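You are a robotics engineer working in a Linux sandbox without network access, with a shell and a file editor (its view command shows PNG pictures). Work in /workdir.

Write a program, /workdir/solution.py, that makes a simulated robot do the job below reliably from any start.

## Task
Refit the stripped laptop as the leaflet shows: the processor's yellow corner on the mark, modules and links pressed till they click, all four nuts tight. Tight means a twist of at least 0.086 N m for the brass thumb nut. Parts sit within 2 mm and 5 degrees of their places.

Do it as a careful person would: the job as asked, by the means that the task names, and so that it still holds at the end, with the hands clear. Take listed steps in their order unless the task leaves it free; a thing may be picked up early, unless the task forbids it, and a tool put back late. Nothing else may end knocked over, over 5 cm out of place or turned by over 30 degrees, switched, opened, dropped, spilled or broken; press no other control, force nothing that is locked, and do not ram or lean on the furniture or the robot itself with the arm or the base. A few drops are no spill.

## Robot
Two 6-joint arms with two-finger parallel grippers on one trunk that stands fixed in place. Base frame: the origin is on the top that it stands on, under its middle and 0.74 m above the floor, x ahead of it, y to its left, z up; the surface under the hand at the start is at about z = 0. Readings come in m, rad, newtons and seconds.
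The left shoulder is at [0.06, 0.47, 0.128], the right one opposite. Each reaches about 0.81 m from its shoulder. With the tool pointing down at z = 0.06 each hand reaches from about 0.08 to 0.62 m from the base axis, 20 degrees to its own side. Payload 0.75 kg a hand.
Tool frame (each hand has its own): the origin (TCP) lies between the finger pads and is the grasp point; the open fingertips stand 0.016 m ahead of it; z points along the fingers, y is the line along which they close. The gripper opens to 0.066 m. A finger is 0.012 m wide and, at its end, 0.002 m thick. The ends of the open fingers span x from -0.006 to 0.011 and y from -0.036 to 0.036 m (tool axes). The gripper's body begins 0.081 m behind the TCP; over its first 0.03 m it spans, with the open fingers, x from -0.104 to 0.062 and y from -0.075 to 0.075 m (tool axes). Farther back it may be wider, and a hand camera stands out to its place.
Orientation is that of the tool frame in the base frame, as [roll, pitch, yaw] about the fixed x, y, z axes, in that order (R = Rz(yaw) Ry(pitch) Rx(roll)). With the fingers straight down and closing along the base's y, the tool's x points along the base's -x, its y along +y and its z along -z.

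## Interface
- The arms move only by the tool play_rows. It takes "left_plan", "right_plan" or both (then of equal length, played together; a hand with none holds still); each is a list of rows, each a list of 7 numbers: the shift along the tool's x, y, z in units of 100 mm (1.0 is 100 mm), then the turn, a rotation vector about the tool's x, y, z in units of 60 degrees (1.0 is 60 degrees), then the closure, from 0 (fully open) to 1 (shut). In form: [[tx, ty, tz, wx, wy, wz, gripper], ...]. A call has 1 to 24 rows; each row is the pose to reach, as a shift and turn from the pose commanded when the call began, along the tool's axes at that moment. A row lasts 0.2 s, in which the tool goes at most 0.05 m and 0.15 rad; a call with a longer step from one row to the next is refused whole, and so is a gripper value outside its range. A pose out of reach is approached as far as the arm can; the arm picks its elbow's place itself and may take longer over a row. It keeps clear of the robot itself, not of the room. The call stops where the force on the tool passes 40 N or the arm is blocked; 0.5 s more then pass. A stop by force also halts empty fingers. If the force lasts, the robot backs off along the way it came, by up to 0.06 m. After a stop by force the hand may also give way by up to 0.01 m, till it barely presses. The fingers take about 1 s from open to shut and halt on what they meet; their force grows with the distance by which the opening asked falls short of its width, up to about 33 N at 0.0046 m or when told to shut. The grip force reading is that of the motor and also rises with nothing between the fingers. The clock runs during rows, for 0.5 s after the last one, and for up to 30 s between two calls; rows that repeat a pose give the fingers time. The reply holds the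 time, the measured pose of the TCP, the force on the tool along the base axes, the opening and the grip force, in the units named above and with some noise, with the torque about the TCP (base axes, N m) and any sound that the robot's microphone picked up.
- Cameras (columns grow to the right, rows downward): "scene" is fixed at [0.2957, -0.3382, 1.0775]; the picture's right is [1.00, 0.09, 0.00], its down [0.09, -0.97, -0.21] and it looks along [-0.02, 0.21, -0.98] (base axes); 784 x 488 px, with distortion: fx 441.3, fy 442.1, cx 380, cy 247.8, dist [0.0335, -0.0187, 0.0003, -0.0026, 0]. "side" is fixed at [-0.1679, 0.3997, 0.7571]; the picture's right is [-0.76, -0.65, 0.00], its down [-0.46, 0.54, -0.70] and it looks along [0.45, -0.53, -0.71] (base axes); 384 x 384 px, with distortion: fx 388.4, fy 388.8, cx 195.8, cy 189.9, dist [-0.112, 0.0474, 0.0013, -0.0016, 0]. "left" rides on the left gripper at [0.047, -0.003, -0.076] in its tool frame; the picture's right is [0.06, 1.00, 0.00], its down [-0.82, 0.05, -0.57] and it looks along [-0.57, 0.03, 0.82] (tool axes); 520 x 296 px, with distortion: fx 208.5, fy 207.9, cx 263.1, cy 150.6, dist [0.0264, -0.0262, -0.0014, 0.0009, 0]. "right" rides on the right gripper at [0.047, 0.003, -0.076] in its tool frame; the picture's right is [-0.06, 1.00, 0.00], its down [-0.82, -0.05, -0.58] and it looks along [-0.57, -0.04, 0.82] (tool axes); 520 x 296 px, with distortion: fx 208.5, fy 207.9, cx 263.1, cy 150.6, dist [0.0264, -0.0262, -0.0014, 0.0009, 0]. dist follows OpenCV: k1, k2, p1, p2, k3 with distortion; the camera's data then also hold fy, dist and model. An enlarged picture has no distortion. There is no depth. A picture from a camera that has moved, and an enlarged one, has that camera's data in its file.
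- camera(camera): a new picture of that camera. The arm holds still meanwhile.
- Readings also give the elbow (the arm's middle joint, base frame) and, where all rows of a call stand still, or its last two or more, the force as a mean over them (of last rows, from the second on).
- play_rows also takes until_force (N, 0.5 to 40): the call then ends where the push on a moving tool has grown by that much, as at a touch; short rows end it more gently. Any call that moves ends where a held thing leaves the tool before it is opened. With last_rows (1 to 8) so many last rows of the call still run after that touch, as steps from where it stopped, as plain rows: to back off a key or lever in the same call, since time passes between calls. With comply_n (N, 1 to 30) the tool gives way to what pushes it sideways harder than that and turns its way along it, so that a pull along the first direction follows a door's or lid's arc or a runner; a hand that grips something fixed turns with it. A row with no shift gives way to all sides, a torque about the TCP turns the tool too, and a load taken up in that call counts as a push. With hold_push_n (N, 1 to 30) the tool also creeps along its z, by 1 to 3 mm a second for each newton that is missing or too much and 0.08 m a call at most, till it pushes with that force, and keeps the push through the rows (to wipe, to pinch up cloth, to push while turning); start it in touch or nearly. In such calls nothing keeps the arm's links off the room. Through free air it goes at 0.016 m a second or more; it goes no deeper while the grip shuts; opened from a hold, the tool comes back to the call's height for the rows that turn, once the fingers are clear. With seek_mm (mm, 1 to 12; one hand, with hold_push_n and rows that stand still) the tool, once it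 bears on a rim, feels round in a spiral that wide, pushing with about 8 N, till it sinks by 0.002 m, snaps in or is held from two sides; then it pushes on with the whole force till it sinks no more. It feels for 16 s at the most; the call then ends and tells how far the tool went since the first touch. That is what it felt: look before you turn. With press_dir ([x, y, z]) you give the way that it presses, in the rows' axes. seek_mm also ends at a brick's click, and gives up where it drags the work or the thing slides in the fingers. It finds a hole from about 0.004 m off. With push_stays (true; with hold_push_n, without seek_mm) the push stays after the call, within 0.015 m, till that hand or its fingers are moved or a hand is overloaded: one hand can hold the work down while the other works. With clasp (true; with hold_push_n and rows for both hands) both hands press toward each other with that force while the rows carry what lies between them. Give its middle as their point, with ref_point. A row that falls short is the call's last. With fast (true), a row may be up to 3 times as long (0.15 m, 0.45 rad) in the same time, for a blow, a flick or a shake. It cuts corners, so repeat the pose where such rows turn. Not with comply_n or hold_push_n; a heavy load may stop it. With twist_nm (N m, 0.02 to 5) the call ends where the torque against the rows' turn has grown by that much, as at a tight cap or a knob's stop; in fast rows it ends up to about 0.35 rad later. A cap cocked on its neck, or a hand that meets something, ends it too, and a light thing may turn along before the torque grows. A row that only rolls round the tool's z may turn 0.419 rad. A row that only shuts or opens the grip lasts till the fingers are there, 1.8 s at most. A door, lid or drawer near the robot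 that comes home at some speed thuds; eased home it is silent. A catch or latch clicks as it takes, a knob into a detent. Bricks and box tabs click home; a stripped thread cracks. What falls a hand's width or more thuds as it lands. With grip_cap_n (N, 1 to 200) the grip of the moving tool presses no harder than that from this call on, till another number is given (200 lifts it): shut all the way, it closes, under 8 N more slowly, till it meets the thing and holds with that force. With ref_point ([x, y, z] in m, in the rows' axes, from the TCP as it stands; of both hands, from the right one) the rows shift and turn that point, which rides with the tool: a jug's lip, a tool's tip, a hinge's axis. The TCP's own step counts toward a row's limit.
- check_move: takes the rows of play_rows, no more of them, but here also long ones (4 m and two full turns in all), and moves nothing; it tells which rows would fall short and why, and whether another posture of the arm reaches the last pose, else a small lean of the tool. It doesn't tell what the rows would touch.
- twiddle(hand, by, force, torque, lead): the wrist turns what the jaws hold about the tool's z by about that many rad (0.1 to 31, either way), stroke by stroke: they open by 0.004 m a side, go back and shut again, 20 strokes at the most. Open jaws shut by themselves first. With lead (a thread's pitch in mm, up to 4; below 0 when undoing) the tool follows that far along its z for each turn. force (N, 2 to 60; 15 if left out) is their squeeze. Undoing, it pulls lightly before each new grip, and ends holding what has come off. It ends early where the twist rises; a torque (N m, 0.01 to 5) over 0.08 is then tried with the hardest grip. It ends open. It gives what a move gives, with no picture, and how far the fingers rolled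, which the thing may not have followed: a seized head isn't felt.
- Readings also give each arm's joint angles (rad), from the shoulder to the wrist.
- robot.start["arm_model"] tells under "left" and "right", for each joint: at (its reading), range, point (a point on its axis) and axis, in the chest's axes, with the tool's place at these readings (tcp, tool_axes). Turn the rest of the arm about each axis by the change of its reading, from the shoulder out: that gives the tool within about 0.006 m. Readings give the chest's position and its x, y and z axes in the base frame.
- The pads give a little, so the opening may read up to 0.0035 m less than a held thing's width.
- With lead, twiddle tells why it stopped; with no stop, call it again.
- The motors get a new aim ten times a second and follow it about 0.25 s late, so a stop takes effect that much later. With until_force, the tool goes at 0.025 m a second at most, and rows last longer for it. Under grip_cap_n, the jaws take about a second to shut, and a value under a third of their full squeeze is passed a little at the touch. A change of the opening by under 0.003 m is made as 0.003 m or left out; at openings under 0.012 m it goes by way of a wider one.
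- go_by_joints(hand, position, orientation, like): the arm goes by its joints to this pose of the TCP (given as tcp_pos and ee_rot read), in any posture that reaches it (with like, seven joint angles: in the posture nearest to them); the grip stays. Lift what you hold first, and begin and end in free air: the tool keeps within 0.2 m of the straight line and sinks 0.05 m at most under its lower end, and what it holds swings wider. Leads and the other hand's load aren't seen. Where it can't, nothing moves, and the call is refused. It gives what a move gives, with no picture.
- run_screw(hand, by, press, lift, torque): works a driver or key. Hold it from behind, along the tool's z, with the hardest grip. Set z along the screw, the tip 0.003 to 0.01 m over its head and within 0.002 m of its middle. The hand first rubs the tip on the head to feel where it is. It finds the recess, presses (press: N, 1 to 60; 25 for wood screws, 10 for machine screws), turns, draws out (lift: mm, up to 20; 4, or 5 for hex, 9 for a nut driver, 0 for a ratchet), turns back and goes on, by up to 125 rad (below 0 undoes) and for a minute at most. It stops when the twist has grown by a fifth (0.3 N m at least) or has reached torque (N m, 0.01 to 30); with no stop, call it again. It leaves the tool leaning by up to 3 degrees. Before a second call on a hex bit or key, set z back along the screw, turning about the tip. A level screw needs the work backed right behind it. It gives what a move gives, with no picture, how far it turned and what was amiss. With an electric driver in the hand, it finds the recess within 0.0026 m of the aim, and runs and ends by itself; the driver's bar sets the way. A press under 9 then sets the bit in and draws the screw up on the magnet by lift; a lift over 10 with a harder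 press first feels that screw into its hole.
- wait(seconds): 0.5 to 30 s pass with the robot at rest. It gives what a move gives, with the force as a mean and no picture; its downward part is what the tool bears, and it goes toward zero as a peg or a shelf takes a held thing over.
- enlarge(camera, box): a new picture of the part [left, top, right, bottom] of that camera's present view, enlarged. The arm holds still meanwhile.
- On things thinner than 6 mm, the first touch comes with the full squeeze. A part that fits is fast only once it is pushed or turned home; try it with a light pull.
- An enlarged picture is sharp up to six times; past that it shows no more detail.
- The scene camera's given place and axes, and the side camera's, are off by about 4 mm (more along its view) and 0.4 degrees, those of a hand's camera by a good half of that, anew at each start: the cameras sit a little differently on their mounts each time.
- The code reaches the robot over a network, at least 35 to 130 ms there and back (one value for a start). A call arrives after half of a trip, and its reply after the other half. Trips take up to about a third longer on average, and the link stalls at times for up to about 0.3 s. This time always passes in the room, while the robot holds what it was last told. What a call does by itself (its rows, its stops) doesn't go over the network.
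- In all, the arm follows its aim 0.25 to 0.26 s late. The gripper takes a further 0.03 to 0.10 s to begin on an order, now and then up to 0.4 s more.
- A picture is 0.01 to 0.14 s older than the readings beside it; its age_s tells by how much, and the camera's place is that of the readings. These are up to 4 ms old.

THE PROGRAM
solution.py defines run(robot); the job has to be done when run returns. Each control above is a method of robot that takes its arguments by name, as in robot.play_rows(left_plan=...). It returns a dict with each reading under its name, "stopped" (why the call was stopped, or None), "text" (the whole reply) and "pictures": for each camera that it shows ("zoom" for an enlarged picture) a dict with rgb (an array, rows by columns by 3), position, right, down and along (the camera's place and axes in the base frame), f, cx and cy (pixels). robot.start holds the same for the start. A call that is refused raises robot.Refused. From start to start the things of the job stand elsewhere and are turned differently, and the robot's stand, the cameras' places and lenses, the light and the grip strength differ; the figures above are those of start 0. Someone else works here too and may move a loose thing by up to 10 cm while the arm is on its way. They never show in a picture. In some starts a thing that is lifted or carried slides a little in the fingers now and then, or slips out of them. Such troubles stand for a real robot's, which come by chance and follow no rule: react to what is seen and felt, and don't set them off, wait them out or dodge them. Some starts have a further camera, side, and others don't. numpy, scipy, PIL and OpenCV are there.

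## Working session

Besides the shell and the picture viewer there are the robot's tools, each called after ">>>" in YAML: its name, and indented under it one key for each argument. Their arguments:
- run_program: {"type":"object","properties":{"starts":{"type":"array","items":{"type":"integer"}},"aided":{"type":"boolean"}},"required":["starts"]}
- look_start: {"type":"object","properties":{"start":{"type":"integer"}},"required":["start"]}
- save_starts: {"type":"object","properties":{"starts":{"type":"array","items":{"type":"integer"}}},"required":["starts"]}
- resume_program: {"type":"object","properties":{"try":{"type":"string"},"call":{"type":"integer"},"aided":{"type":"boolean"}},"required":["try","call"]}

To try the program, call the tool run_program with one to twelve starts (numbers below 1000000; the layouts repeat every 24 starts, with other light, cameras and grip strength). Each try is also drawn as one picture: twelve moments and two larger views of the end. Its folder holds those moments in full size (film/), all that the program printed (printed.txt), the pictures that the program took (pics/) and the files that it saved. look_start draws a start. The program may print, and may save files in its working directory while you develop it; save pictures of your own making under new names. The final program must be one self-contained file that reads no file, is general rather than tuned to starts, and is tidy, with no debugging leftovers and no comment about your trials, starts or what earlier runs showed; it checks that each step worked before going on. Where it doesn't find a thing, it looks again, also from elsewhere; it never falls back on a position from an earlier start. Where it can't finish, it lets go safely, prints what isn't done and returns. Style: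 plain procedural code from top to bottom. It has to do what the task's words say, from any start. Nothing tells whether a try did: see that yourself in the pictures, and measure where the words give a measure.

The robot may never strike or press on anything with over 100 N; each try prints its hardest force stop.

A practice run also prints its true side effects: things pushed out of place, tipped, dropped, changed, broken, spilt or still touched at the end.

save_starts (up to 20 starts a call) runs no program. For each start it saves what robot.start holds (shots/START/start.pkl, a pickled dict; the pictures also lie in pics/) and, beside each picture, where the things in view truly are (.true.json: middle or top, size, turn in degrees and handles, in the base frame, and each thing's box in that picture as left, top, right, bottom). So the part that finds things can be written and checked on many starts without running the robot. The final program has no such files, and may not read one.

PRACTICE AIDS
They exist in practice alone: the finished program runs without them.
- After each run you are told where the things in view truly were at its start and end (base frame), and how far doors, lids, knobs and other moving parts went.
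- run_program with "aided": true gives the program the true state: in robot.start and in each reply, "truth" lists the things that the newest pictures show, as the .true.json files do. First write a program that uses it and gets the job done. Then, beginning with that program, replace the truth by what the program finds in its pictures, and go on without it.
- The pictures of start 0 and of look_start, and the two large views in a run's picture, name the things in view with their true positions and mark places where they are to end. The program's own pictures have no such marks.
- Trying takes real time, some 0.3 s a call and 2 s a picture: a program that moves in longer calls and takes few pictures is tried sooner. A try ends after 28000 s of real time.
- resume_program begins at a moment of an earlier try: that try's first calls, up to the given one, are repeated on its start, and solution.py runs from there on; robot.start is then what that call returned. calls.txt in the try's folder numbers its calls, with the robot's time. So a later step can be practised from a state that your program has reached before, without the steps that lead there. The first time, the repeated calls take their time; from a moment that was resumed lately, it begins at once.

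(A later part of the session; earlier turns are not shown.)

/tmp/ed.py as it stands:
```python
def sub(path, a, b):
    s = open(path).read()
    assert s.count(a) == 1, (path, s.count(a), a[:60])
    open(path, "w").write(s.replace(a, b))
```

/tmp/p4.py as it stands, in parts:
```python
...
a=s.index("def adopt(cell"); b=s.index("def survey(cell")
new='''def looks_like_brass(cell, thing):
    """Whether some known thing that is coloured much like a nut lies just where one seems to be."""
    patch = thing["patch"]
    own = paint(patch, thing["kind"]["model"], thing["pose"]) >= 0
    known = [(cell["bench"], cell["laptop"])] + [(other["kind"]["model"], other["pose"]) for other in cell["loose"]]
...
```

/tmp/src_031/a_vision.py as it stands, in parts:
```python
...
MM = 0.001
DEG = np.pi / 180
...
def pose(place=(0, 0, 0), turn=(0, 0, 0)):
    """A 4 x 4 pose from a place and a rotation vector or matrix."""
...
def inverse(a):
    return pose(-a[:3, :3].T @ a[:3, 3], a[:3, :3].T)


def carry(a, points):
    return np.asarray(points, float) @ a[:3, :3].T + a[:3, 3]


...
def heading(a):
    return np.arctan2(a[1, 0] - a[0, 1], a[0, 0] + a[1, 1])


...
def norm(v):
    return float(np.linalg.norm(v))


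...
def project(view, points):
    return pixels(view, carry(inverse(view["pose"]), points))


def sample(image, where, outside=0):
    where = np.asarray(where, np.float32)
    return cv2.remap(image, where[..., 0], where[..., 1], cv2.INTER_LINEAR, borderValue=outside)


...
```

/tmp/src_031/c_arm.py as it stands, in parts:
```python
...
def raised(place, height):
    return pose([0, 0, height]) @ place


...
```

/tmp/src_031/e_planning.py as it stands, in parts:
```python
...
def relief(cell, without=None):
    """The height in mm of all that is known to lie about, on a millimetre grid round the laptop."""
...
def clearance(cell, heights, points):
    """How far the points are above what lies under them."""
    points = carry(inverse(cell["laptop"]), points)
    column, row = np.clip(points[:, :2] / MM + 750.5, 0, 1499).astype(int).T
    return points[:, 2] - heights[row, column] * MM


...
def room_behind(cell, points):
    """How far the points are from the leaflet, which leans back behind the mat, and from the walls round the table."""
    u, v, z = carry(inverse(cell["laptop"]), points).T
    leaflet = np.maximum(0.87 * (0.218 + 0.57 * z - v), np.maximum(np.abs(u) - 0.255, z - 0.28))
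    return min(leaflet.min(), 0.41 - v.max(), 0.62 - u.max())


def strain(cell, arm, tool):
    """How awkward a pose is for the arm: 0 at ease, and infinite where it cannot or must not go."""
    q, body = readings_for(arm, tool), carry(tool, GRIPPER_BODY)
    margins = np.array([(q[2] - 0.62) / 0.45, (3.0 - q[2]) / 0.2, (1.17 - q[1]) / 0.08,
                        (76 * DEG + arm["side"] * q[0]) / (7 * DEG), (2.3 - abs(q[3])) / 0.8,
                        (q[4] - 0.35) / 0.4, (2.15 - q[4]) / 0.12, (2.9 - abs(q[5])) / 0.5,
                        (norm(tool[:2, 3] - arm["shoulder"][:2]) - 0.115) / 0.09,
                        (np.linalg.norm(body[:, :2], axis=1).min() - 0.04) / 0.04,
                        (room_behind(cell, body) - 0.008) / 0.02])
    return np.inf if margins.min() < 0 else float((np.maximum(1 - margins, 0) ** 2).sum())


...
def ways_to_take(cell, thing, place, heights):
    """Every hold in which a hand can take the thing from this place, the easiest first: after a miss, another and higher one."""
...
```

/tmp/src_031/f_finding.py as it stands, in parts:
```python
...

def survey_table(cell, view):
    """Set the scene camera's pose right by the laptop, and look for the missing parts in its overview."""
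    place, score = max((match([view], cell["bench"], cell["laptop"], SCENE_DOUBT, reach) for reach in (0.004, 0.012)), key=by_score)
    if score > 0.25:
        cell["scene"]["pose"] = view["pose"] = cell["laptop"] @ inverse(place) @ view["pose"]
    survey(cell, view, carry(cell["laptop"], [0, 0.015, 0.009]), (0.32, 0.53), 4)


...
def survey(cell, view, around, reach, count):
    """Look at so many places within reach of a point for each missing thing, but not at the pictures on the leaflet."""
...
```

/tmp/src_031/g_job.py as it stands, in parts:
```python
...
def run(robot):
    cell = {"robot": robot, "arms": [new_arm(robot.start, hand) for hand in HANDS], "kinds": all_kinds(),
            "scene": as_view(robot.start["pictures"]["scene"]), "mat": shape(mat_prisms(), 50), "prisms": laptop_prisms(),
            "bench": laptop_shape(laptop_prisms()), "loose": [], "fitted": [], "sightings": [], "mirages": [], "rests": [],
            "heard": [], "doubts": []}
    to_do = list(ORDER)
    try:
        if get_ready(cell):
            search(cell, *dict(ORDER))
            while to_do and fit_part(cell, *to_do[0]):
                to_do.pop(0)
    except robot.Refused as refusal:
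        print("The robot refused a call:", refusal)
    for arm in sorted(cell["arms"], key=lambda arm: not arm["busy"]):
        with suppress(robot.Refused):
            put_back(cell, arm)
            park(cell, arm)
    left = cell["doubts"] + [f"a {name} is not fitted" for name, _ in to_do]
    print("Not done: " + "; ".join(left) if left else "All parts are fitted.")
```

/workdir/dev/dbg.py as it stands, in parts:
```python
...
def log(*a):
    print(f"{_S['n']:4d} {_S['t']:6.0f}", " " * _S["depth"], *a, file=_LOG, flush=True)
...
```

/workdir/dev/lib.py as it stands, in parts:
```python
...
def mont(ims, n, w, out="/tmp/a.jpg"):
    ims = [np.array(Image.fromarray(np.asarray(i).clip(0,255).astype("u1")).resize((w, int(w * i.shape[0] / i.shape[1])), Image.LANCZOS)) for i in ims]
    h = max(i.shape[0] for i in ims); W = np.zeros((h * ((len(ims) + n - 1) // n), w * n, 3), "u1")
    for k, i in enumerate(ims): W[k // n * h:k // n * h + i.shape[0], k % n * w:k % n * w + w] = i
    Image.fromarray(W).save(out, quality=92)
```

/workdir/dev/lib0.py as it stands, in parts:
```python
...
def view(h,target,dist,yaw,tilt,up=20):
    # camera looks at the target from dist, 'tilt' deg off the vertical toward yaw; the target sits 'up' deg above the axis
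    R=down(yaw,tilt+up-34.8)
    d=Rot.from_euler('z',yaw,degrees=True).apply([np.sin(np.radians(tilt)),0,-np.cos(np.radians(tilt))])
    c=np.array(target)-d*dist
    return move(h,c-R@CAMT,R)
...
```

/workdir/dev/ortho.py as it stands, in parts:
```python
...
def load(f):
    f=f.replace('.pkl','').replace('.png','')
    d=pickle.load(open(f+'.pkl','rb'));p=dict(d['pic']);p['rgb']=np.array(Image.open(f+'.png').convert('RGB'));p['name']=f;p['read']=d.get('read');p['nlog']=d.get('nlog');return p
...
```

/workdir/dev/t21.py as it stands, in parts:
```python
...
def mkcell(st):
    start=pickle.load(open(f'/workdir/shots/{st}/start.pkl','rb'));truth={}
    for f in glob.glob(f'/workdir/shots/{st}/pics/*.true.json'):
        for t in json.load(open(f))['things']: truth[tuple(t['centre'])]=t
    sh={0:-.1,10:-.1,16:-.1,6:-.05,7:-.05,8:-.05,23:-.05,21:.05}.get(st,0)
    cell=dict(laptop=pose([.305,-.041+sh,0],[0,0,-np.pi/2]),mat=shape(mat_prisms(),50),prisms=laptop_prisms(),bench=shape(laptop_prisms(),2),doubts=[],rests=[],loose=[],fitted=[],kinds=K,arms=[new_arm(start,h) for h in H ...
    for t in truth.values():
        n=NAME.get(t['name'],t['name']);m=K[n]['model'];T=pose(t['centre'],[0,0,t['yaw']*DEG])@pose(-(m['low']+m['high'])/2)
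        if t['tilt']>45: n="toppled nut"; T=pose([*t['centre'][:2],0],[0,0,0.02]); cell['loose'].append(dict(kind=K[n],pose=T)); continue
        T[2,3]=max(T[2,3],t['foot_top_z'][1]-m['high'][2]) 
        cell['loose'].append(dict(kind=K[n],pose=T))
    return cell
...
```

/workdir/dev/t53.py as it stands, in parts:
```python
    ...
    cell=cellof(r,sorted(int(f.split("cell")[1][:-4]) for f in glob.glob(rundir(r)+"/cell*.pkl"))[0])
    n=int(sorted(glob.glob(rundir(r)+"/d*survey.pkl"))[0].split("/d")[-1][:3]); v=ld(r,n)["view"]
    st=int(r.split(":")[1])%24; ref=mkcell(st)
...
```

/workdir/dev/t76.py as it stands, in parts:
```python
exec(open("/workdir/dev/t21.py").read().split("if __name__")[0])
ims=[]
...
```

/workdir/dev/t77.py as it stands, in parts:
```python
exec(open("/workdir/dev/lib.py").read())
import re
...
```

```bash
cd /workdir && cat > /tmp/e3.py <<'EOF'
import sys; sys.path.insert(0, "/tmp")
from ed import sub
sub("src/f_finding.py", '''def survey_table(cell, view):''', '''def find_leaflet(cell, view):
    """How far to the right of the laptop the leaflet's middle stands: its edges are steps down from the white of its margins."""
    u, up = np.meshgrid(np.arange(-340, 341.0), np.arange(10, 110.0, 2))
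    sheet = carry(cell["laptop"], np.stack([u, 218 + 0.5 * up, 0.87 * up], axis=-1) * MM)
    light = np.median(np.log(sample(view["rgb"], project(view, sheet)).min(axis=2) + 10), axis=0)
    rise = light[14:] - light[:-14]
    middles = np.arange(-120, 121)
    return middles[np.argmax(rise[333 + middles - 210] - rise[333 + middles + 210])] * MM


def survey_table(cell, view):''')
sub("src/g_job.py", '''            survey_table(cell, view)
            return all(''', '''            cell["leaflet"] = find_leaflet(cell, view)
            survey_table(cell, view)
            return all(''')
sub("src/e_planning.py", "np.maximum(np.abs(u) - 0.255, z - 0.28))", "np.maximum(np.abs(u - cell[\"leaflet\"]) - 0.22, z - 0.28))")
sub("src/e_planning.py", '''                        (np.linalg.norm(body[:, :2], axis=1).min() - 0.04) / 0.04,
''', '''                        (np.linalg.norm(body[:, :2] - arm["shoulder"][:2], axis=1).min() - 0.098) / 0.04,
                        (np.linalg.norm(body[:, :2], axis=1).min() - 0.04) / 0.04,
''')
EOF
python /tmp/e3.py; cat > dev/t78.py <<'EOF'
exec(open("/workdir/dev/lib.py").read())
res={}; ims=[]
for d in sorted(glob.glob("/workdir/runs/02[79]_*")+glob.glob("/workdir/runs/031_*")):
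    st=int(d.split("start")[1]); f=sorted(glob.glob(d+"/d*survey.pkl"))[0]; D=pickle.load(open(f,"rb")); v=D["view"]; v["rgb"]=v["rgb"].astype(np.float32)
    cell=pickle.loads(D["cell"]); m=find_leaflet(cell,v); res.setdefault(st%24,[]).append(round(m/MM))
    u,s=np.meshgrid(np.arange(-400,400,1.0),np.arange(130,-40,-1.0))
    z=np.where(s>0,s*0.869,0); vv=218+np.where(s>0,s*0.495,s)
    P=carry(cell["laptop"],np.stack([u,vv,z],-1)*MM); im=sample(v["rgb"],project(v,P)).astype("u1")
    for x in (m/MM-210,m/MM+210): cv2.line(im,(int(x)+400,100),(int(x)+400,170),(255,0,0),1)
    cv2.putText(im,str(st),(5,40),0,1.2,(255,255,0),2); ims.append(im)
print(sorted(res.items())); mont(ims,4,480); pickle.dump(res,open("/workdir/dev/leaflets.pkl","wb"))
EOF
python dev/t78.py
```

```text
Traceback (most recent call last):
  File "/workdir/dev/t78.py", line 5, in <module>
    cell=pickle.loads(D["cell"]); m=find_leaflet(cell,v); res.setdefault(st%24,[]).append(round(m/MM))
                      ~^^^^^^^^
KeyError: 'cell'
```

View /tmp/a.jpg

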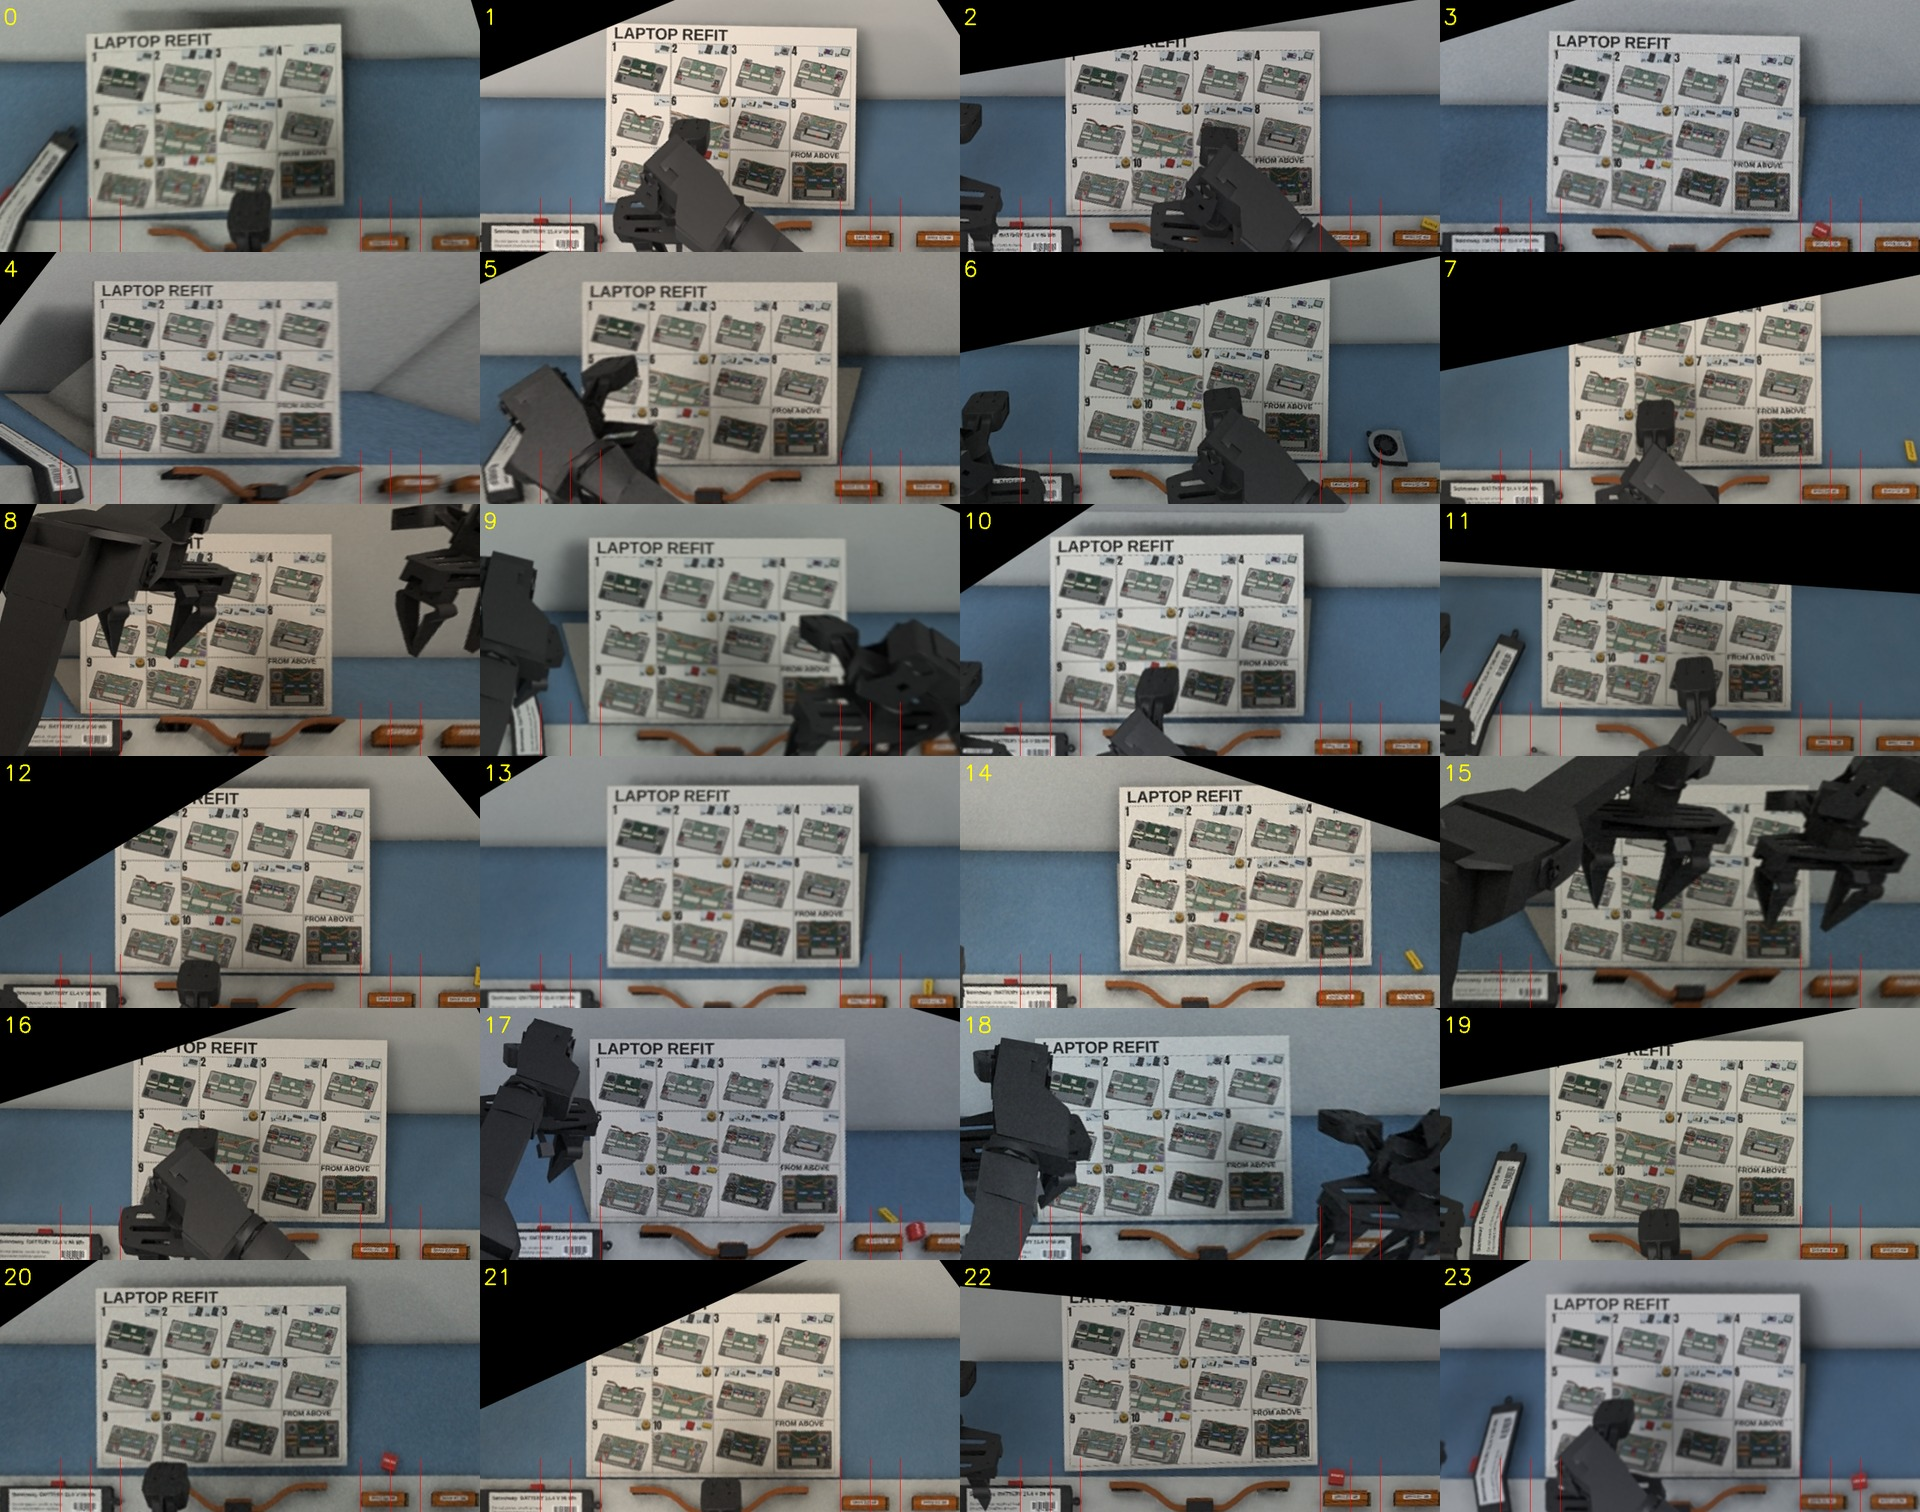

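```bash
cd /workdir && sed -i 's|cell=pickle.loads(D\["cell"\]);|cell=pickle.load(open(sorted(glob.glob(d+"/cell*.pkl"))[0],"rb"));|' dev/t78.py && python dev/t78.py && python -c "
from PIL import Image
im=Image.open('/tmp/a.jpg'); print(im.size)"
```

```text
[(0, [-44]), (1, [5]), (2, [-15, -16]), (3, [-23]), (4, [-13, -7]), (5, [-70]), (6, [1]), (7, [21, 22]), (8, [-47, -54]), (9, [-17, -18]), (10, [-29, -34]), (11, [-25, -37]), (12, [-10, -1]), (13, [19, 19]), (14, [83]), (15, [10, 17]), (16, [40]), (17, [-16]), (18, [-67]), (19, [-10]), (20, [-38, -38]), (21, [-16]), (22, [-20, -13]), (23, [-116])]
(1920, 918)
```

View /tmp/a.jpg

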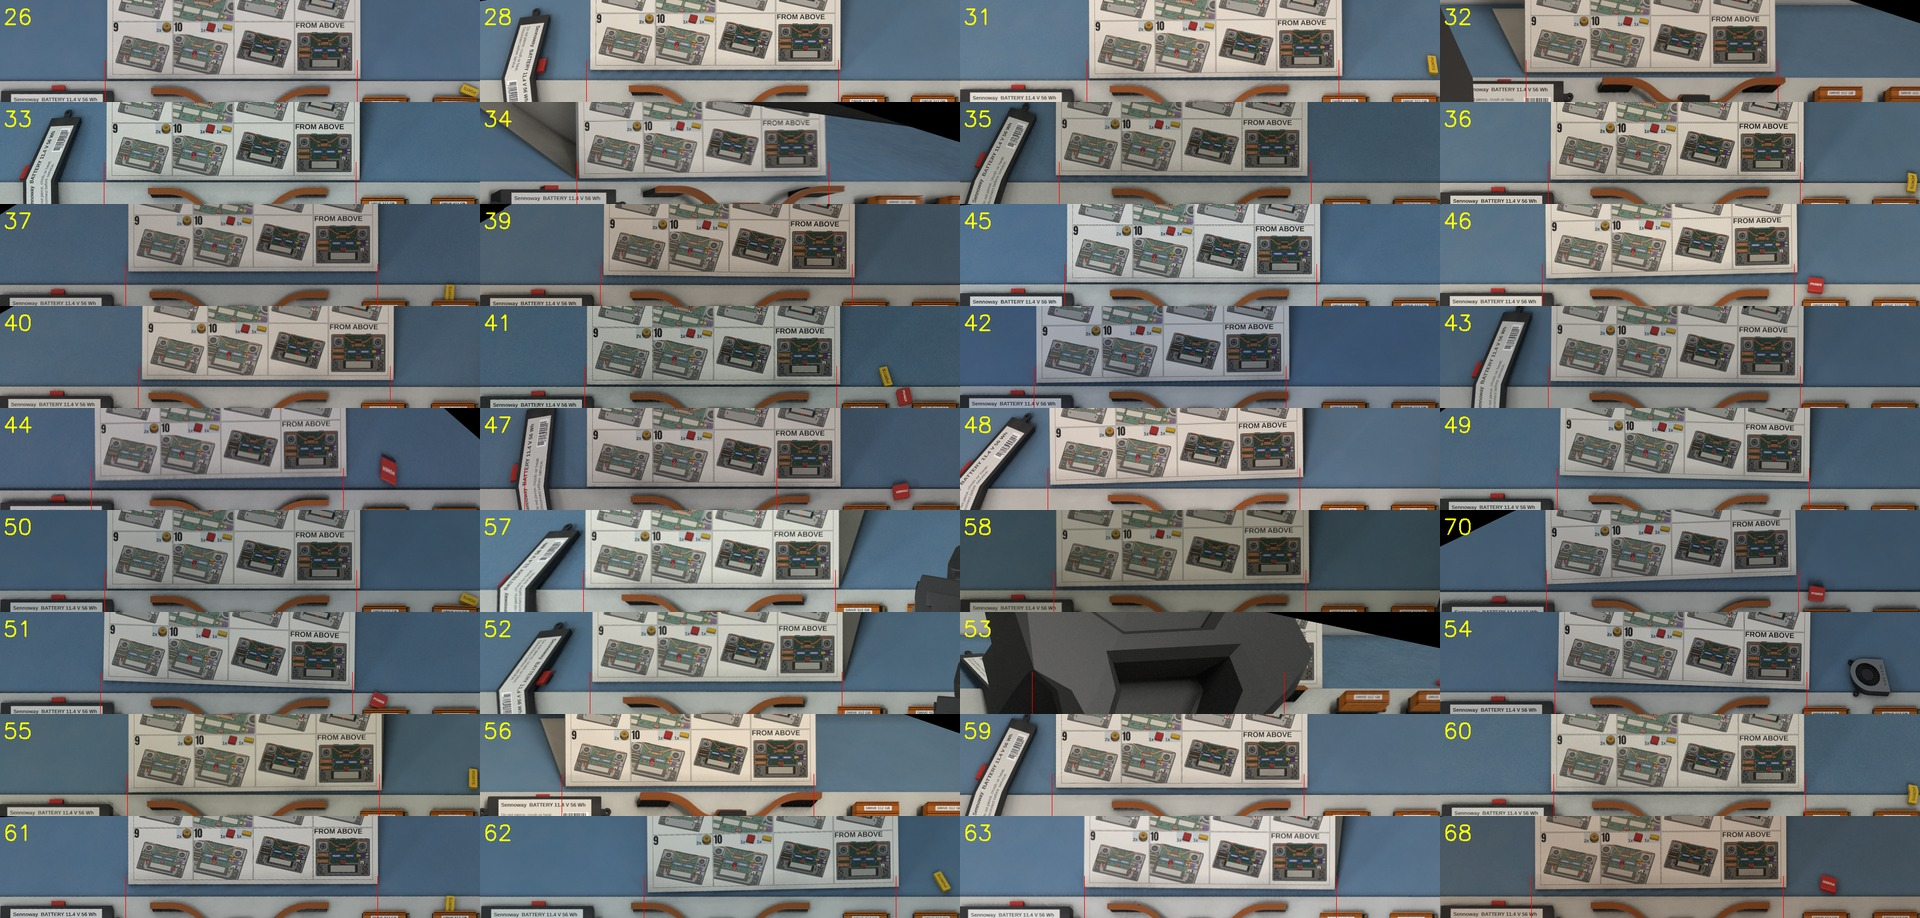

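```bash
cd /workdir && python - <<'EOF'
import re
s=open("src/f_finding.py").read()
a=s.index("def find_leaflet"); b=s.index("def survey_table")
s=s[:a]+'''def find_leaflet(cell, view):
    """Note how far the leaflet reaches to the left and right, if the view shows where one of its white margins ends."""
    u, up = np.meshgrid(np.arange(-330, 331.0), np.arange(20, 120.0, 2))
    sheet = carry(cell["laptop"], np.stack([u, 218 + 0.5 * up, 0.87 * up], axis=-1) * MM)
    light = sample(view["rgb"], project(view, sheet)).min(axis=2)
    dull, bright = np.percentile(np.clip(light / (np.percentile(light, 99) + 1), 0.45, 0.75), [25, 85], axis=0)
    edges = [max(0, dull[330 + middle + side * 205] - bright[330 + middle + side * np.arange(216, 230)].max())
             for middle in range(-95, 96) for side in (-1, 1)]
    scores = np.convolve(np.reshape(edges, (-1, 2)).sum(axis=1), np.ones(5) / 5, "same")
    if scores.max() > 0.12:
        cell["leaflet"] = (scores.argmax() - 95) * MM, 0.222


'''+s[b:]
open("src/f_finding.py","w").write(s)
EOF
python - <<'EOF'
import sys; sys.path.insert(0, "/tmp")
from ed import sub
sub("/workdir/src/g_job.py", '''            cell["leaflet"] = find_leaflet(cell, view)
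''', '')
sub("/workdir/src/g_job.py", '''"heard": [], "doubts": []}''', '''"leaflet": (0.0, 0.26), "heard": [], "doubts": []}''')
sub("/workdir/src/f_finding.py", '''    survey(cell, view, carry(cell["laptop"], [0, 0.015''', '''    find_leaflet(cell, view)
    survey(cell, view, carry(cell["laptop"], [0, 0.015''')
sub("/workdir/src/e_planning.py", '''    u, v, z = carry(inverse(cell["laptop"]), points).T
''', '''    (u, v, z), (middle, reach) = carry(inverse(cell["laptop"]), points).T, cell["leaflet"]
''')
sub("/workdir/src/e_planning.py", '''np.abs(u - cell["leaflet"]) - 0.22''', '''np.abs(u - middle) - reach''')
sub("/workdir/dev/t78.py", "m=find_leaflet(cell,v);", "cell['leaflet']=(0.2,0); find_leaflet(cell,v); m=cell['leaflet'][0];")
EOF
cd /workdir; python dev/t78.py
```

```text
[(0, [-39]), (1, [7]), (2, [-11, -14]), (3, [-20]), (4, [-9, -6]), (5, [-4]), (6, [5]), (7, [25, 25]), (8, [-49, -48]), (9, [-12, -15]), (10, [-31, -30]), (11, [-33, -33]), (12, [-3, -4]), (13, [21, 21]), (14, [86]), (15, [13, 14]), (16, [44]), (17, [-11]), (18, [-63]), (19, [-6]), (20, [-34, -34]), (21, [-14]), (22, [-16, -16]), (23, [-11])]
```

```bash
cd /workdir && python - <<'EOF'
s=open("src/f_finding.py").read()
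a=s.index("def find_leaflet"); b=s.index("def survey_table")
s=s[:a]+'''def find_leaflet(cell, view):
    """Note how far to the side the leaflet stands, if the view shows where one of its white margins ends."""
    u, up = np.meshgrid(np.arange(-350, 351.0), np.arange(20, 120.0, 2))
    sheet = carry(cell["laptop"], np.stack([u, 218 + 0.5 * up, 0.87 * up], axis=-1) * MM)
    light = sample(view["rgb"], project(view, sheet)).min(axis=2)
    dull, bright = np.percentile(np.clip(light / (np.percentile(light, 99) + 1), 0.45, 0.75), [25, 85], axis=0)
    middles = np.arange(230, 471)
    steps = [dull[middles + side * 205] - bright[middles + side * np.arange(216, 230)[:, None]].max(axis=0) for side in (-1, 1)]
    scores = np.convolve(np.maximum(steps, 0).sum(axis=0), np.ones(5) / 5, "same")
    if scores.max() > 0.12:
        cell["leaflet"] = u[0, middles[scores.argmax()]] * MM, 0.222


'''+s[b:]
open("src/f_finding.py","w").write(s)
EOF
python dev/t78.py; python - <<'EOF'
import sys; sys.path.insert(0, "/tmp")
from ed import sub
sub("/workdir/dev/t21.py", "    for t in truth.values():", "    cell['leaflet']=(pickle.load(open('/workdir/dev/leaflets.pkl','rb'))[st%24][0]*MM,0.222)\n    for t in truth.values():")
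EOF
cat > dev/t79.py <<'EOF'
exec(open("/workdir/dev/t21.py").read().split("if __name__")[0])
rng=np.random.default_rng(int(sys.argv[1])); out=[]
for st in range(24):
    cell=mkcell(st)
    for th in list(cell["loose"]):
        n=th["kind"]["name"]
        if n not in ("blue speaker","red speaker","fan","nut"): continue
        H=relief(cell,th); base=th["pose"]
        for k in range(int(sys.argv[2])):
            for _ in range(50):
                a=rng.uniform(0,2*np.pi); d=rng.uniform(0.05,0.1)
                T=pose([base[0,3]+d*np.cos(a),base[1,3]+d*np.sin(a),0],[0,0,heading(base)+rng.uniform(-.4,.4)])
                P=carry(T,th["kind"]["model"]["points"]*[1.2,1.2,0]); under=-clearance(cell,H,P)
                if np.ptp(under)<0.5*MM and under.max()<0.009 and min(np.linalg.norm(P[:,:2]-arm["shoulder"][:2],axis=1).min() for arm in cell["arms"])>0.105 and np.linalg.norm(P[:,:2],axis=1).min()>0.05 and room_behind(cell,P)>0 and P[:,0].min()>-0.03: break
            else: continue
            T=raised(T,under.max()); W=ways_to_take(cell,th,T,H)
            out.append((st,n,T,W[0]["cost"] if W else np.inf))
pickle.dump(out,open(f"/tmp/mc{sys.argv[1]}.pkl","wb"))
for n in ("blue speaker","red speaker","fan","nut"):
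    c=np.array([o[3] for o in out if o[1]==n]); print(n,len(c),"none",np.isinf(c).sum(),">4",(c>4).sum())
for o in out:
    if np.isinf(o[3]): print(o[0],o[1],(o[2][:2,3]/MM).round(),round(heading(o[2])/DEG))
EOF
time (python dev/t79.py 1 4 > /tmp/o1.txt & python dev/t79.py 2 4 > /tmp/o2.txt; wait); cat /tmp/o1.txt /tmp/o2.txt
```

```text
[(0, [-39]), (1, [7]), (2, [-11, -14]), (3, [-20]), (4, [-9, -6]), (5, [-4]), (6, [5]), (7, [25, 25]), (8, [-49, -48]), (9, [-12, -15]), (10, [-31, -30]), (11, [-33, -33]), (12, [-3, -4]), (13, [21, 21]), (14, [86]), (15, [13, 14]), (16, [44]), (17, [-11]), (18, [-63]), (19, [-6]), (20, [-34, -34]), (21, [-14]), (22, [-16, -16]), (23, [-11])]
blue speaker 96 none 5 >4 5
red speaker 96 none 3 >4 3
fan 177 none 0 >4 0
nut 96 none 3 >4 3
4 blue speaker [ 78. 314.] 94
5 nut [16. 94.] 140
6 blue speaker [ 20. 135.] -24
7 red speaker [  21. -134.] 37
10 red speaker [   8. -249.] 30
11 blue speaker [ 12. 116.] 127
12 blue speaker [ 17. 113.] -7
19 blue speaker [ 83. 302.] -71
21 red speaker [  -7. -218.] 177
23 nut [-11. 127.] 59
23 nut [ -2. 170.] 37
blue speaker 96 none 5 >4 5
red speaker 96 none 4 >4 4
fan 177 none 0 >4 0
nut 96 none 2 >4 2
0 nut [ 14. 102.] 48
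4 blue speaker [ 89. 305.] 107
7 nut [  8. 122.] 107
10 red speaker [  33. -292.] -11
11 blue speaker [ 9. 90.] 127
12 blue speaker [  4. 106.] 8
12 blue speaker [ 15. 124.] 6
15 red speaker [  42. -319.] -119
16 blue speaker [13. 70.] -109
22 red speaker [  25. -103.] -158
22 red speaker [  34. -131.] -141
real	1m25.036s
user	2m47.582s
sys	0m0.283s
```

```bash
cd /workdir && ls && wc -l src/*.py && cat mk.sh dbg.sh && ls runs 2>/dev/null | tail -5
```

```text
__pycache__
dbg.sh
dev
mk.sh
pics
runs
shots
solution.py
src
start0
tab.py
  334 src/a_vision.py
  197 src/b_models.py
  214 src/c_arm.py
  164 src/d_seeing.py
  246 src/e_planning.py
  165 src/f_finding.py
  375 src/g_job.py
 1695 total
#!/bin/bash
cat "$@" > /workdir/solution.py
#!/bin/bash
# usage: dbg.sh 'python lines appended'
cat /workdir/src/[a-y]_*.py /workdir/dev/dbg.py > /workdir/solution.py; echo "$1" >> /workdir/solution.py; python -m py_compile /workdir/solution.py
031_start61
031_start62
031_start63
031_start68
032_start4
```

```bash
cd /workdir && cat src/e_planning.py
```

```text
# ------------------------------------------------------------------ choosing how to hold things and where to go

LEANS = np.radians([0, 10, -10, 20, -20, 28, -28, 35, -35])
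SAFE_HEIGHT, PARKS = 0.052, (0.02, -0.17)


def relief(cell, without=None):
    """The height in mm of all that is known to lie about, on a millimetre grid round the laptop."""
    standing = [(cell["mat"], cell["laptop"]), (cell["bench"], cell["laptop"])] + cell["rests"]
    standing += [(thing["kind"]["model"], thing["pose"]) for thing in cell["loose"] if thing is not without]
    tops = []
    for model, place in standing:
        points = carry(inverse(cell["laptop"]) @ place, model["walls"][:, 0]) / MM
        tops += [points[first:last] for first, last in model["runs"]]
    heights = np.zeros((1500, 1500), np.uint8)
    for top in sorted(tops, key=lambda top: top[:, 2].max()):
        fill(heights, top[None, :, :2] + 750, round(top[:, 2].max()))
    return cv2.dilate(heights, np.ones((3, 3), np.uint8))


def clearance(cell, heights, points):
    """How far the points are above what lies under them."""
    points = carry(inverse(cell["laptop"]), points)
    column, row = np.clip(points[:, :2] / MM + 750.5, 0, 1499).astype(int).T
    return points[:, 2] - heights[row, column] * MM


def both_fingers(tool, opening):
    right = FINGERTIP + [0, opening / 2, 0]
    return carry(tool, np.r_[right, right * [1, -1, 1]])


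def room_behind(cell, points):
    """How far the points are from the leaflet, which leans back behind the mat, and from the walls round the table."""
    (u, v, z), (middle, reach) = carry(inverse(cell["laptop"]), points).T, cell["leaflet"]
    leaflet = np.maximum(0.87 * (0.218 + 0.57 * z - v), np.maximum(np.abs(u - middle) - reach, z - 0.28))
    return min(leaflet.min(), 0.41 - v.max(), 0.62 - u.max())


def strain(cell, arm, tool):
    """How awkward a pose is for the arm: 0 at ease, and infinite where it cannot or must not go."""
    q, body = readings_for(arm, tool), carry(tool, GRIPPER_BODY)
    margins = np.array([(q[2] - 0.62) / 0.45, (3.0 - q[2]) / 0.2, (1.17 - q[1]) / 0.08,
                        (76 * DEG + arm["side"] * q[0]) / (7 * DEG), (2.3 - abs(q[3])) / 0.8,
                        (q[4] - 0.35) / 0.4, (2.15 - q[4]) / 0.12, (2.9 - abs(q[5])) / 0.5,
                        (norm(tool[:2, 3] - arm["shoulder"][:2]) - 0.115) / 0.09,
                        (np.linalg.norm(body[:, :2] - arm["shoulder"][:2], axis=1).min() - 0.098) / 0.04,
                        (np.linalg.norm(body[:, :2], axis=1).min() - 0.04) / 0.04,
                        (room_behind(cell, body) - 0.008) / 0.02])
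    return np.inf if margins.min() < 0 else float((np.maximum(1 - margins, 0) ** 2).sum())


def hold_for(pinch, flip, lean):
    """The tool's pose in the part's frame. A leaning finger has its lowest corner near the point of the grip."""
    u, v, tip, _, along_u, _ = pinch
    slant = np.clip(lean / (20 * DEG), -1, 1)
    tip += (5.1 - 4.1 * abs(slant)) * abs(np.sin(lean))
    facing = pose(np.array([u, v, tip]) * MM, [0, 0, flip + along_u * np.pi / 2])
    return facing @ DOWN @ about(1, lean) @ pose(np.array([4.1 * slant - 2.4, 0, -16]) * MM)


def roomiest(cell, heights, tool, width, spares):
    """The widest of the openings that lets the fingertips in as low as any, and how far they are from touching."""
    openings = [min(width + spare * MM, WIDEST) for spare in spares]
    rooms = [min(clearance(cell, heights, both_fingers(tool, (each + width) / 2)).min(),
                 clearance(cell, heights, both_fingers(tool, each)).min(), 0.002) for each in openings]
    best = int(np.argmax(np.array(rooms) > max(rooms) - 0.3 * MM))
    return openings[best], rooms[best]


def cost_at(cell, arm, heights, place, hold, width):
    """What speaks against having the part at place in this hold, with the opening that suits there."""
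    tool = place @ hold
    cost = strain(cell, arm, tool) + strain(cell, arm, raised(tool, 0.03))
    if cost == np.inf or clearance(cell, heights, carry(tool, GRIPPER_BODY[:-1])).min() < 0.008:
        return np.inf, WIDEST, 0.0
    opening, room = roomiest(cell, heights, tool, width, (16, 11, 7))
    return cost + 40 * max(0.0, width + 0.011 - opening), opening, room


def ways_to_take(cell, thing, place, heights):
    """Every hold in which a hand can take the thing from this place, the easiest first: after a miss, another and higher one."""
    kind, misses, ways = thing["kind"], thing.get("misses", 0), []
    flips = np.arange(0, 360, 15 if kind["round"] else 180) * DEG
    for arm in cell["arms"]:
        for rank, pinch in enumerate(kind["grips"]):
            for lean in LEANS:
                for flip in flips:
                    hold, width = hold_for(pinch, flip, lean), pinch[5] * MM
                    cost, opening, room = cost_at(cell, arm, heights, place, hold, width)
                    if cost < np.inf:
                        lift = np.clip((1.2 + 2 * misses) * MM - room, 0, (pinch[3] - pinch[2]) * MM)
                        cost += 0.3 * ((rank - misses) % len(kind["grips"])) + 2 * lean ** 2 - 0.3 * lean
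                        cost += 150 * lift + 1000 * max(0.0, -room - lift)
                        ways.append({"arm": arm, "hold": raised(hold, lift), "width": width, "opening": opening,
                                     "lean": lean, "cost": cost + 0.15 * np.abs(readings_for(arm, place @ hold) - arm["q"]).max()})
    return sorted(ways, key=lambda way: way["cost"])


def best_goal(cell, way, goals, heights):
    """Of the (pose, cost) goals, the one that is best reached in this hold: its whole cost and its pose."""
    best = np.inf, None
    for goal, extra in goals:
        if extra < best[0]:
            cost, _, room = cost_at(cell, way["arm"], heights, goal, way["hold"], way["width"])
            cost += extra + 1500 * max(0.0, -room - 1.5 * MM)
            best = (cost, goal) if cost < best[0] else best
    return best


def best_way(cell, thing, place, goals, heights, upright=False, checked=False):
    """The easiest way to bring the thing from place to one of the goals in one hold, or None."""
    best = {"cost": np.inf}
    ways = [way for way in ways_to_take(cell, thing, place, heights) if not upright or way["lean"] == 0]
    for way in ways[:40]:
        if way["cost"] < best["cost"]:
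            cost, goal = best_goal(cell, way, goals, heights)
            if way["cost"] + cost < best["cost"] and (not checked or can_reach(cell, way["arm"], place @ way["hold"])):
                best = dict(way, cost=way["cost"] + cost, goal=goal)
    return best if best["cost"] < np.inf else None


def can_reach(cell, arm, tool):
    """Ask the robot whether the arm gets to this pose without meeting its own body."""
    way = [tool_at(arm, arm["q"])]
    for stage in (raised(tool, 0.06), tool):
        q = way_between(arm, joints_at(arm, way[-1]), readings_for(arm, stage))
        way += [tool_at(arm, q[k]) for k in np.linspace(0, len(q) - 1, 6).astype(int)[1:]]
    rows = [row_between(tool_at(arm, arm["q"] + arm["lead"]), each, arm["closure"]) for each in way[1:]]
    answer = cell["robot"].check_move(**{arm["hand"] + "_plan": rows})
    short = "".join(str(why) for key, why in answer.items() if "fall short" in key)
    return not ("robot's body" in short and str(len(rows)) in short.split("(")[0])


def spun(kind, place):
    """The poses that are as good as place: for a round thing, any turn of it."""
    return [place @ about(2, turn) for turn in np.arange(0, 360, 20 if kind["round"] else 360) * DEG]


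def landings(cell, thing, heights):
    """Places in the battery's bay, or on the battery once that is in, where the thing can be set down for a new hold."""
    kind, places = thing["kind"], []
    for u in (0, -35, 35, -65, 65):
        for turn in np.arange(0, 1 if kind["round"] and not thing.get("upside down") else 360, 45) * DEG:
            place = cell["laptop"] @ pose([u * MM, -70 * MM, 0], [0, 0, turn])
            under = -clearance(cell, heights, carry(place, kind["model"]["points"] * [1.3, 1.15, 0]))
            if np.ptp(under) < 0.5 * MM:
                places.append(raised(place, under.max()))
    return places


def head_of(cell, thing):
    """Where a nut's head points. One that is found on its side is taken to have tipped off the mat's nearest edge."""
    if not thing["kind"]["toppled"]:
        return -thing["pose"][:3, 2]
    on_mat = gap(cell["laptop"], thing["pose"])[:3] - (cell["mat"]["high"] + cell["mat"]["low"]) / 2
    outward = cell["laptop"][:3, :2] @ (on_mat / (cell["mat"]["high"] - cell["mat"]["low"]))[:2] ** 5
    return thing["pose"][:3, 0] * np.copysign(1, thing["pose"][:3, 0] @ thing.get("head", outward))


def plan_tipping(cell, thing, heights):
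    """How to tip a nut by leaning the hand: from its head onto its side, or from its side onto its foot.

    Where there is no room for the latter, the nut is first carried off and laid with its head away from the robot."""
    place, best = thing["pose"], {"cost": np.inf}
    head, spots = place[:3, :3].T @ head_of(cell, thing), landings(cell, thing, heights)
    middle, tips = (7.5 * MM, [(60 * DEG, True), (0, False)]) if thing["kind"]["toppled"] else (4.5 * MM, [(70 * DEG, False)])
    for way in ways_to_take(cell, thing, place, heights):
        for angle, stands in tips:
            tipped = pose([0, 0, 8.6 * MM], -np.sign(way["lean"]) * angle * way["hold"][:3, 1]) @ pose([0, 0, -middle])
            if way["cost"] > best["cost"] or abs(way["lean"]) < 0.45 * angle or (stands and tipped[2, :3] @ head < 0.5):
                continue
            goals = [(spot @ tipped, 0.0 if stands else 7 - 3 * (spot @ tipped)[0, :3] @ head) for spot in spots]
            cost, goal = best_goal(cell, way, goals, heights)
            if way["cost"] + cost < best["cost"] and can_reach(cell, way["arm"], place @ way["hold"]):
                lying = goal[:3, :3] @ head
                after = {"kind": cell["kinds"]["nut" if stands else "toppled nut"], "head": lying,
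                         "pose": pose((goal @ inverse(tipped))[:3, 3], [0, 0, np.arctan2(lying[1], lying[0])])}
                best = dict(way, cost=way["cost"] + cost, goal=goal, final=False, after=after)
    return best if best["cost"] < np.inf else None


def plan(cell, thing, seat):
    """How to take the thing: straight to its seat where one hold serves for both, else to a landing on the way."""
    kind, heights = thing["kind"], relief(cell, thing)
    if kind["toppled"] or thing.get("upside down"):
        return plan_tipping(cell, thing, heights)
    seats = [(each, 0.0) for each in spun(kind, seat)]
    direct = best_way(cell, thing, thing["pose"], seats, heights, kind["round"], True)
    if direct and direct["cost"] < 3.5:
        return dict(direct, final=True)
    stages = []
    for place in landings(cell, thing, heights):
        onward = best_way(cell, thing, place, seats, heights, kind["round"])
        if onward:
            stages += [(each, onward["cost"] + 2.5) for each in spun(kind, place)]
    relay = best_way(cell, thing, thing["pose"], sorted(stages, key=by_score), heights, False, True)
    if direct and (not relay or direct["cost"] < relay["cost"]):
        return dict(direct, final=True)
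    return relay and dict(relay, final=False)


def outline_of(arm, tool):
    """Points of the gripper and of what it holds."""
    held = [corners(arm["held"]["kind"]["model"], tool @ inverse(arm["hold"]))] if arm["held"] else []
    return np.vstack([carry(tool, GRIPPER_BODY), both_fingers(tool, arm["opening"])] + held)


def travel(cell, arm, tool):
    """Go to a pose over everything on the table, low, and clear of the leaflet. The other arm makes room."""
    for other in cell["arms"]:
        if other["adrift"] if other is arm else other["busy"]:
            park(cell, other)
    arm["busy"] = True
    here = true_tool(arm)
    if norm(gap(here, tool)[:3]) < 0.045 and norm((tool - here)[:2, 3]) < 0.022 and norm(gap(here, tool)[3:]) < 0.3:
        return move(cell, arm, tool, pace=0.015)
    routes = []
    for radius in (1.0, 0.44, 0.36):
        stops = [raised(end, max(0.0, SAFE_HEIGHT - outline_of(arm, end)[:, 2].min())) for end in (here, tool)]
        for k, end in enumerate(stops[:]):
            out = np.r_[end[:2, 3] - arm["shoulder"][:2], 0]
            stops.insert(k + 1, pose(-out * max(0.0, 1 - radius / norm(out))) @ end)
        joints = [readings_for(arm, stop) for stop in stops]
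        passed = [outline_of(arm, true_tool(arm, q)) for a, b in zip(joints, joints[1:]) for q in way_between(arm, a, b)[::3]]
        extra = max(0.0, SAFE_HEIGHT - np.vstack(passed)[:, 2].min())
        routes.append(([raised(stop, extra) for stop in stops], min(room_behind(cell, np.vstack(passed)), 0.015)))
        if routes[-1][1] >= 0.015:
            break
    stops = max(routes, key=by_score)[0]
    return move(cell, arm, *stops) or move(cell, arm, tool, pace=0.015)


def park(cell, arm, outward=PARKS[0]):
    """Put the arm aside, out of the scene camera's and the other arm's way, with its command set to its readings."""
    place = pose(arm["shoulder"] + [0.17, arm["side"] * outward, 0.12], [0, 0, np.arctan2(arm["side"] * outward, 0.17)])
    here = true_tool(arm)
    move(cell, arm, raised(here, max(0.0, 0.1 - here[2, 3])), place @ DOWN)
    arm["busy"] = outward < 0
    here = tool_at(arm, arm["q"])
    with suppress(cell["robot"].Refused):
        take_readings(arm, cell["robot"].go_by_joints(hand=arm["hand"], position=here[:3, 3].tolist(),
                                                     orientation=Rotation.from_matrix(here[:3, :3]).as_euler("xyz").tolist()))
        arm.update(lead=np.zeros(6), adrift=False)
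```

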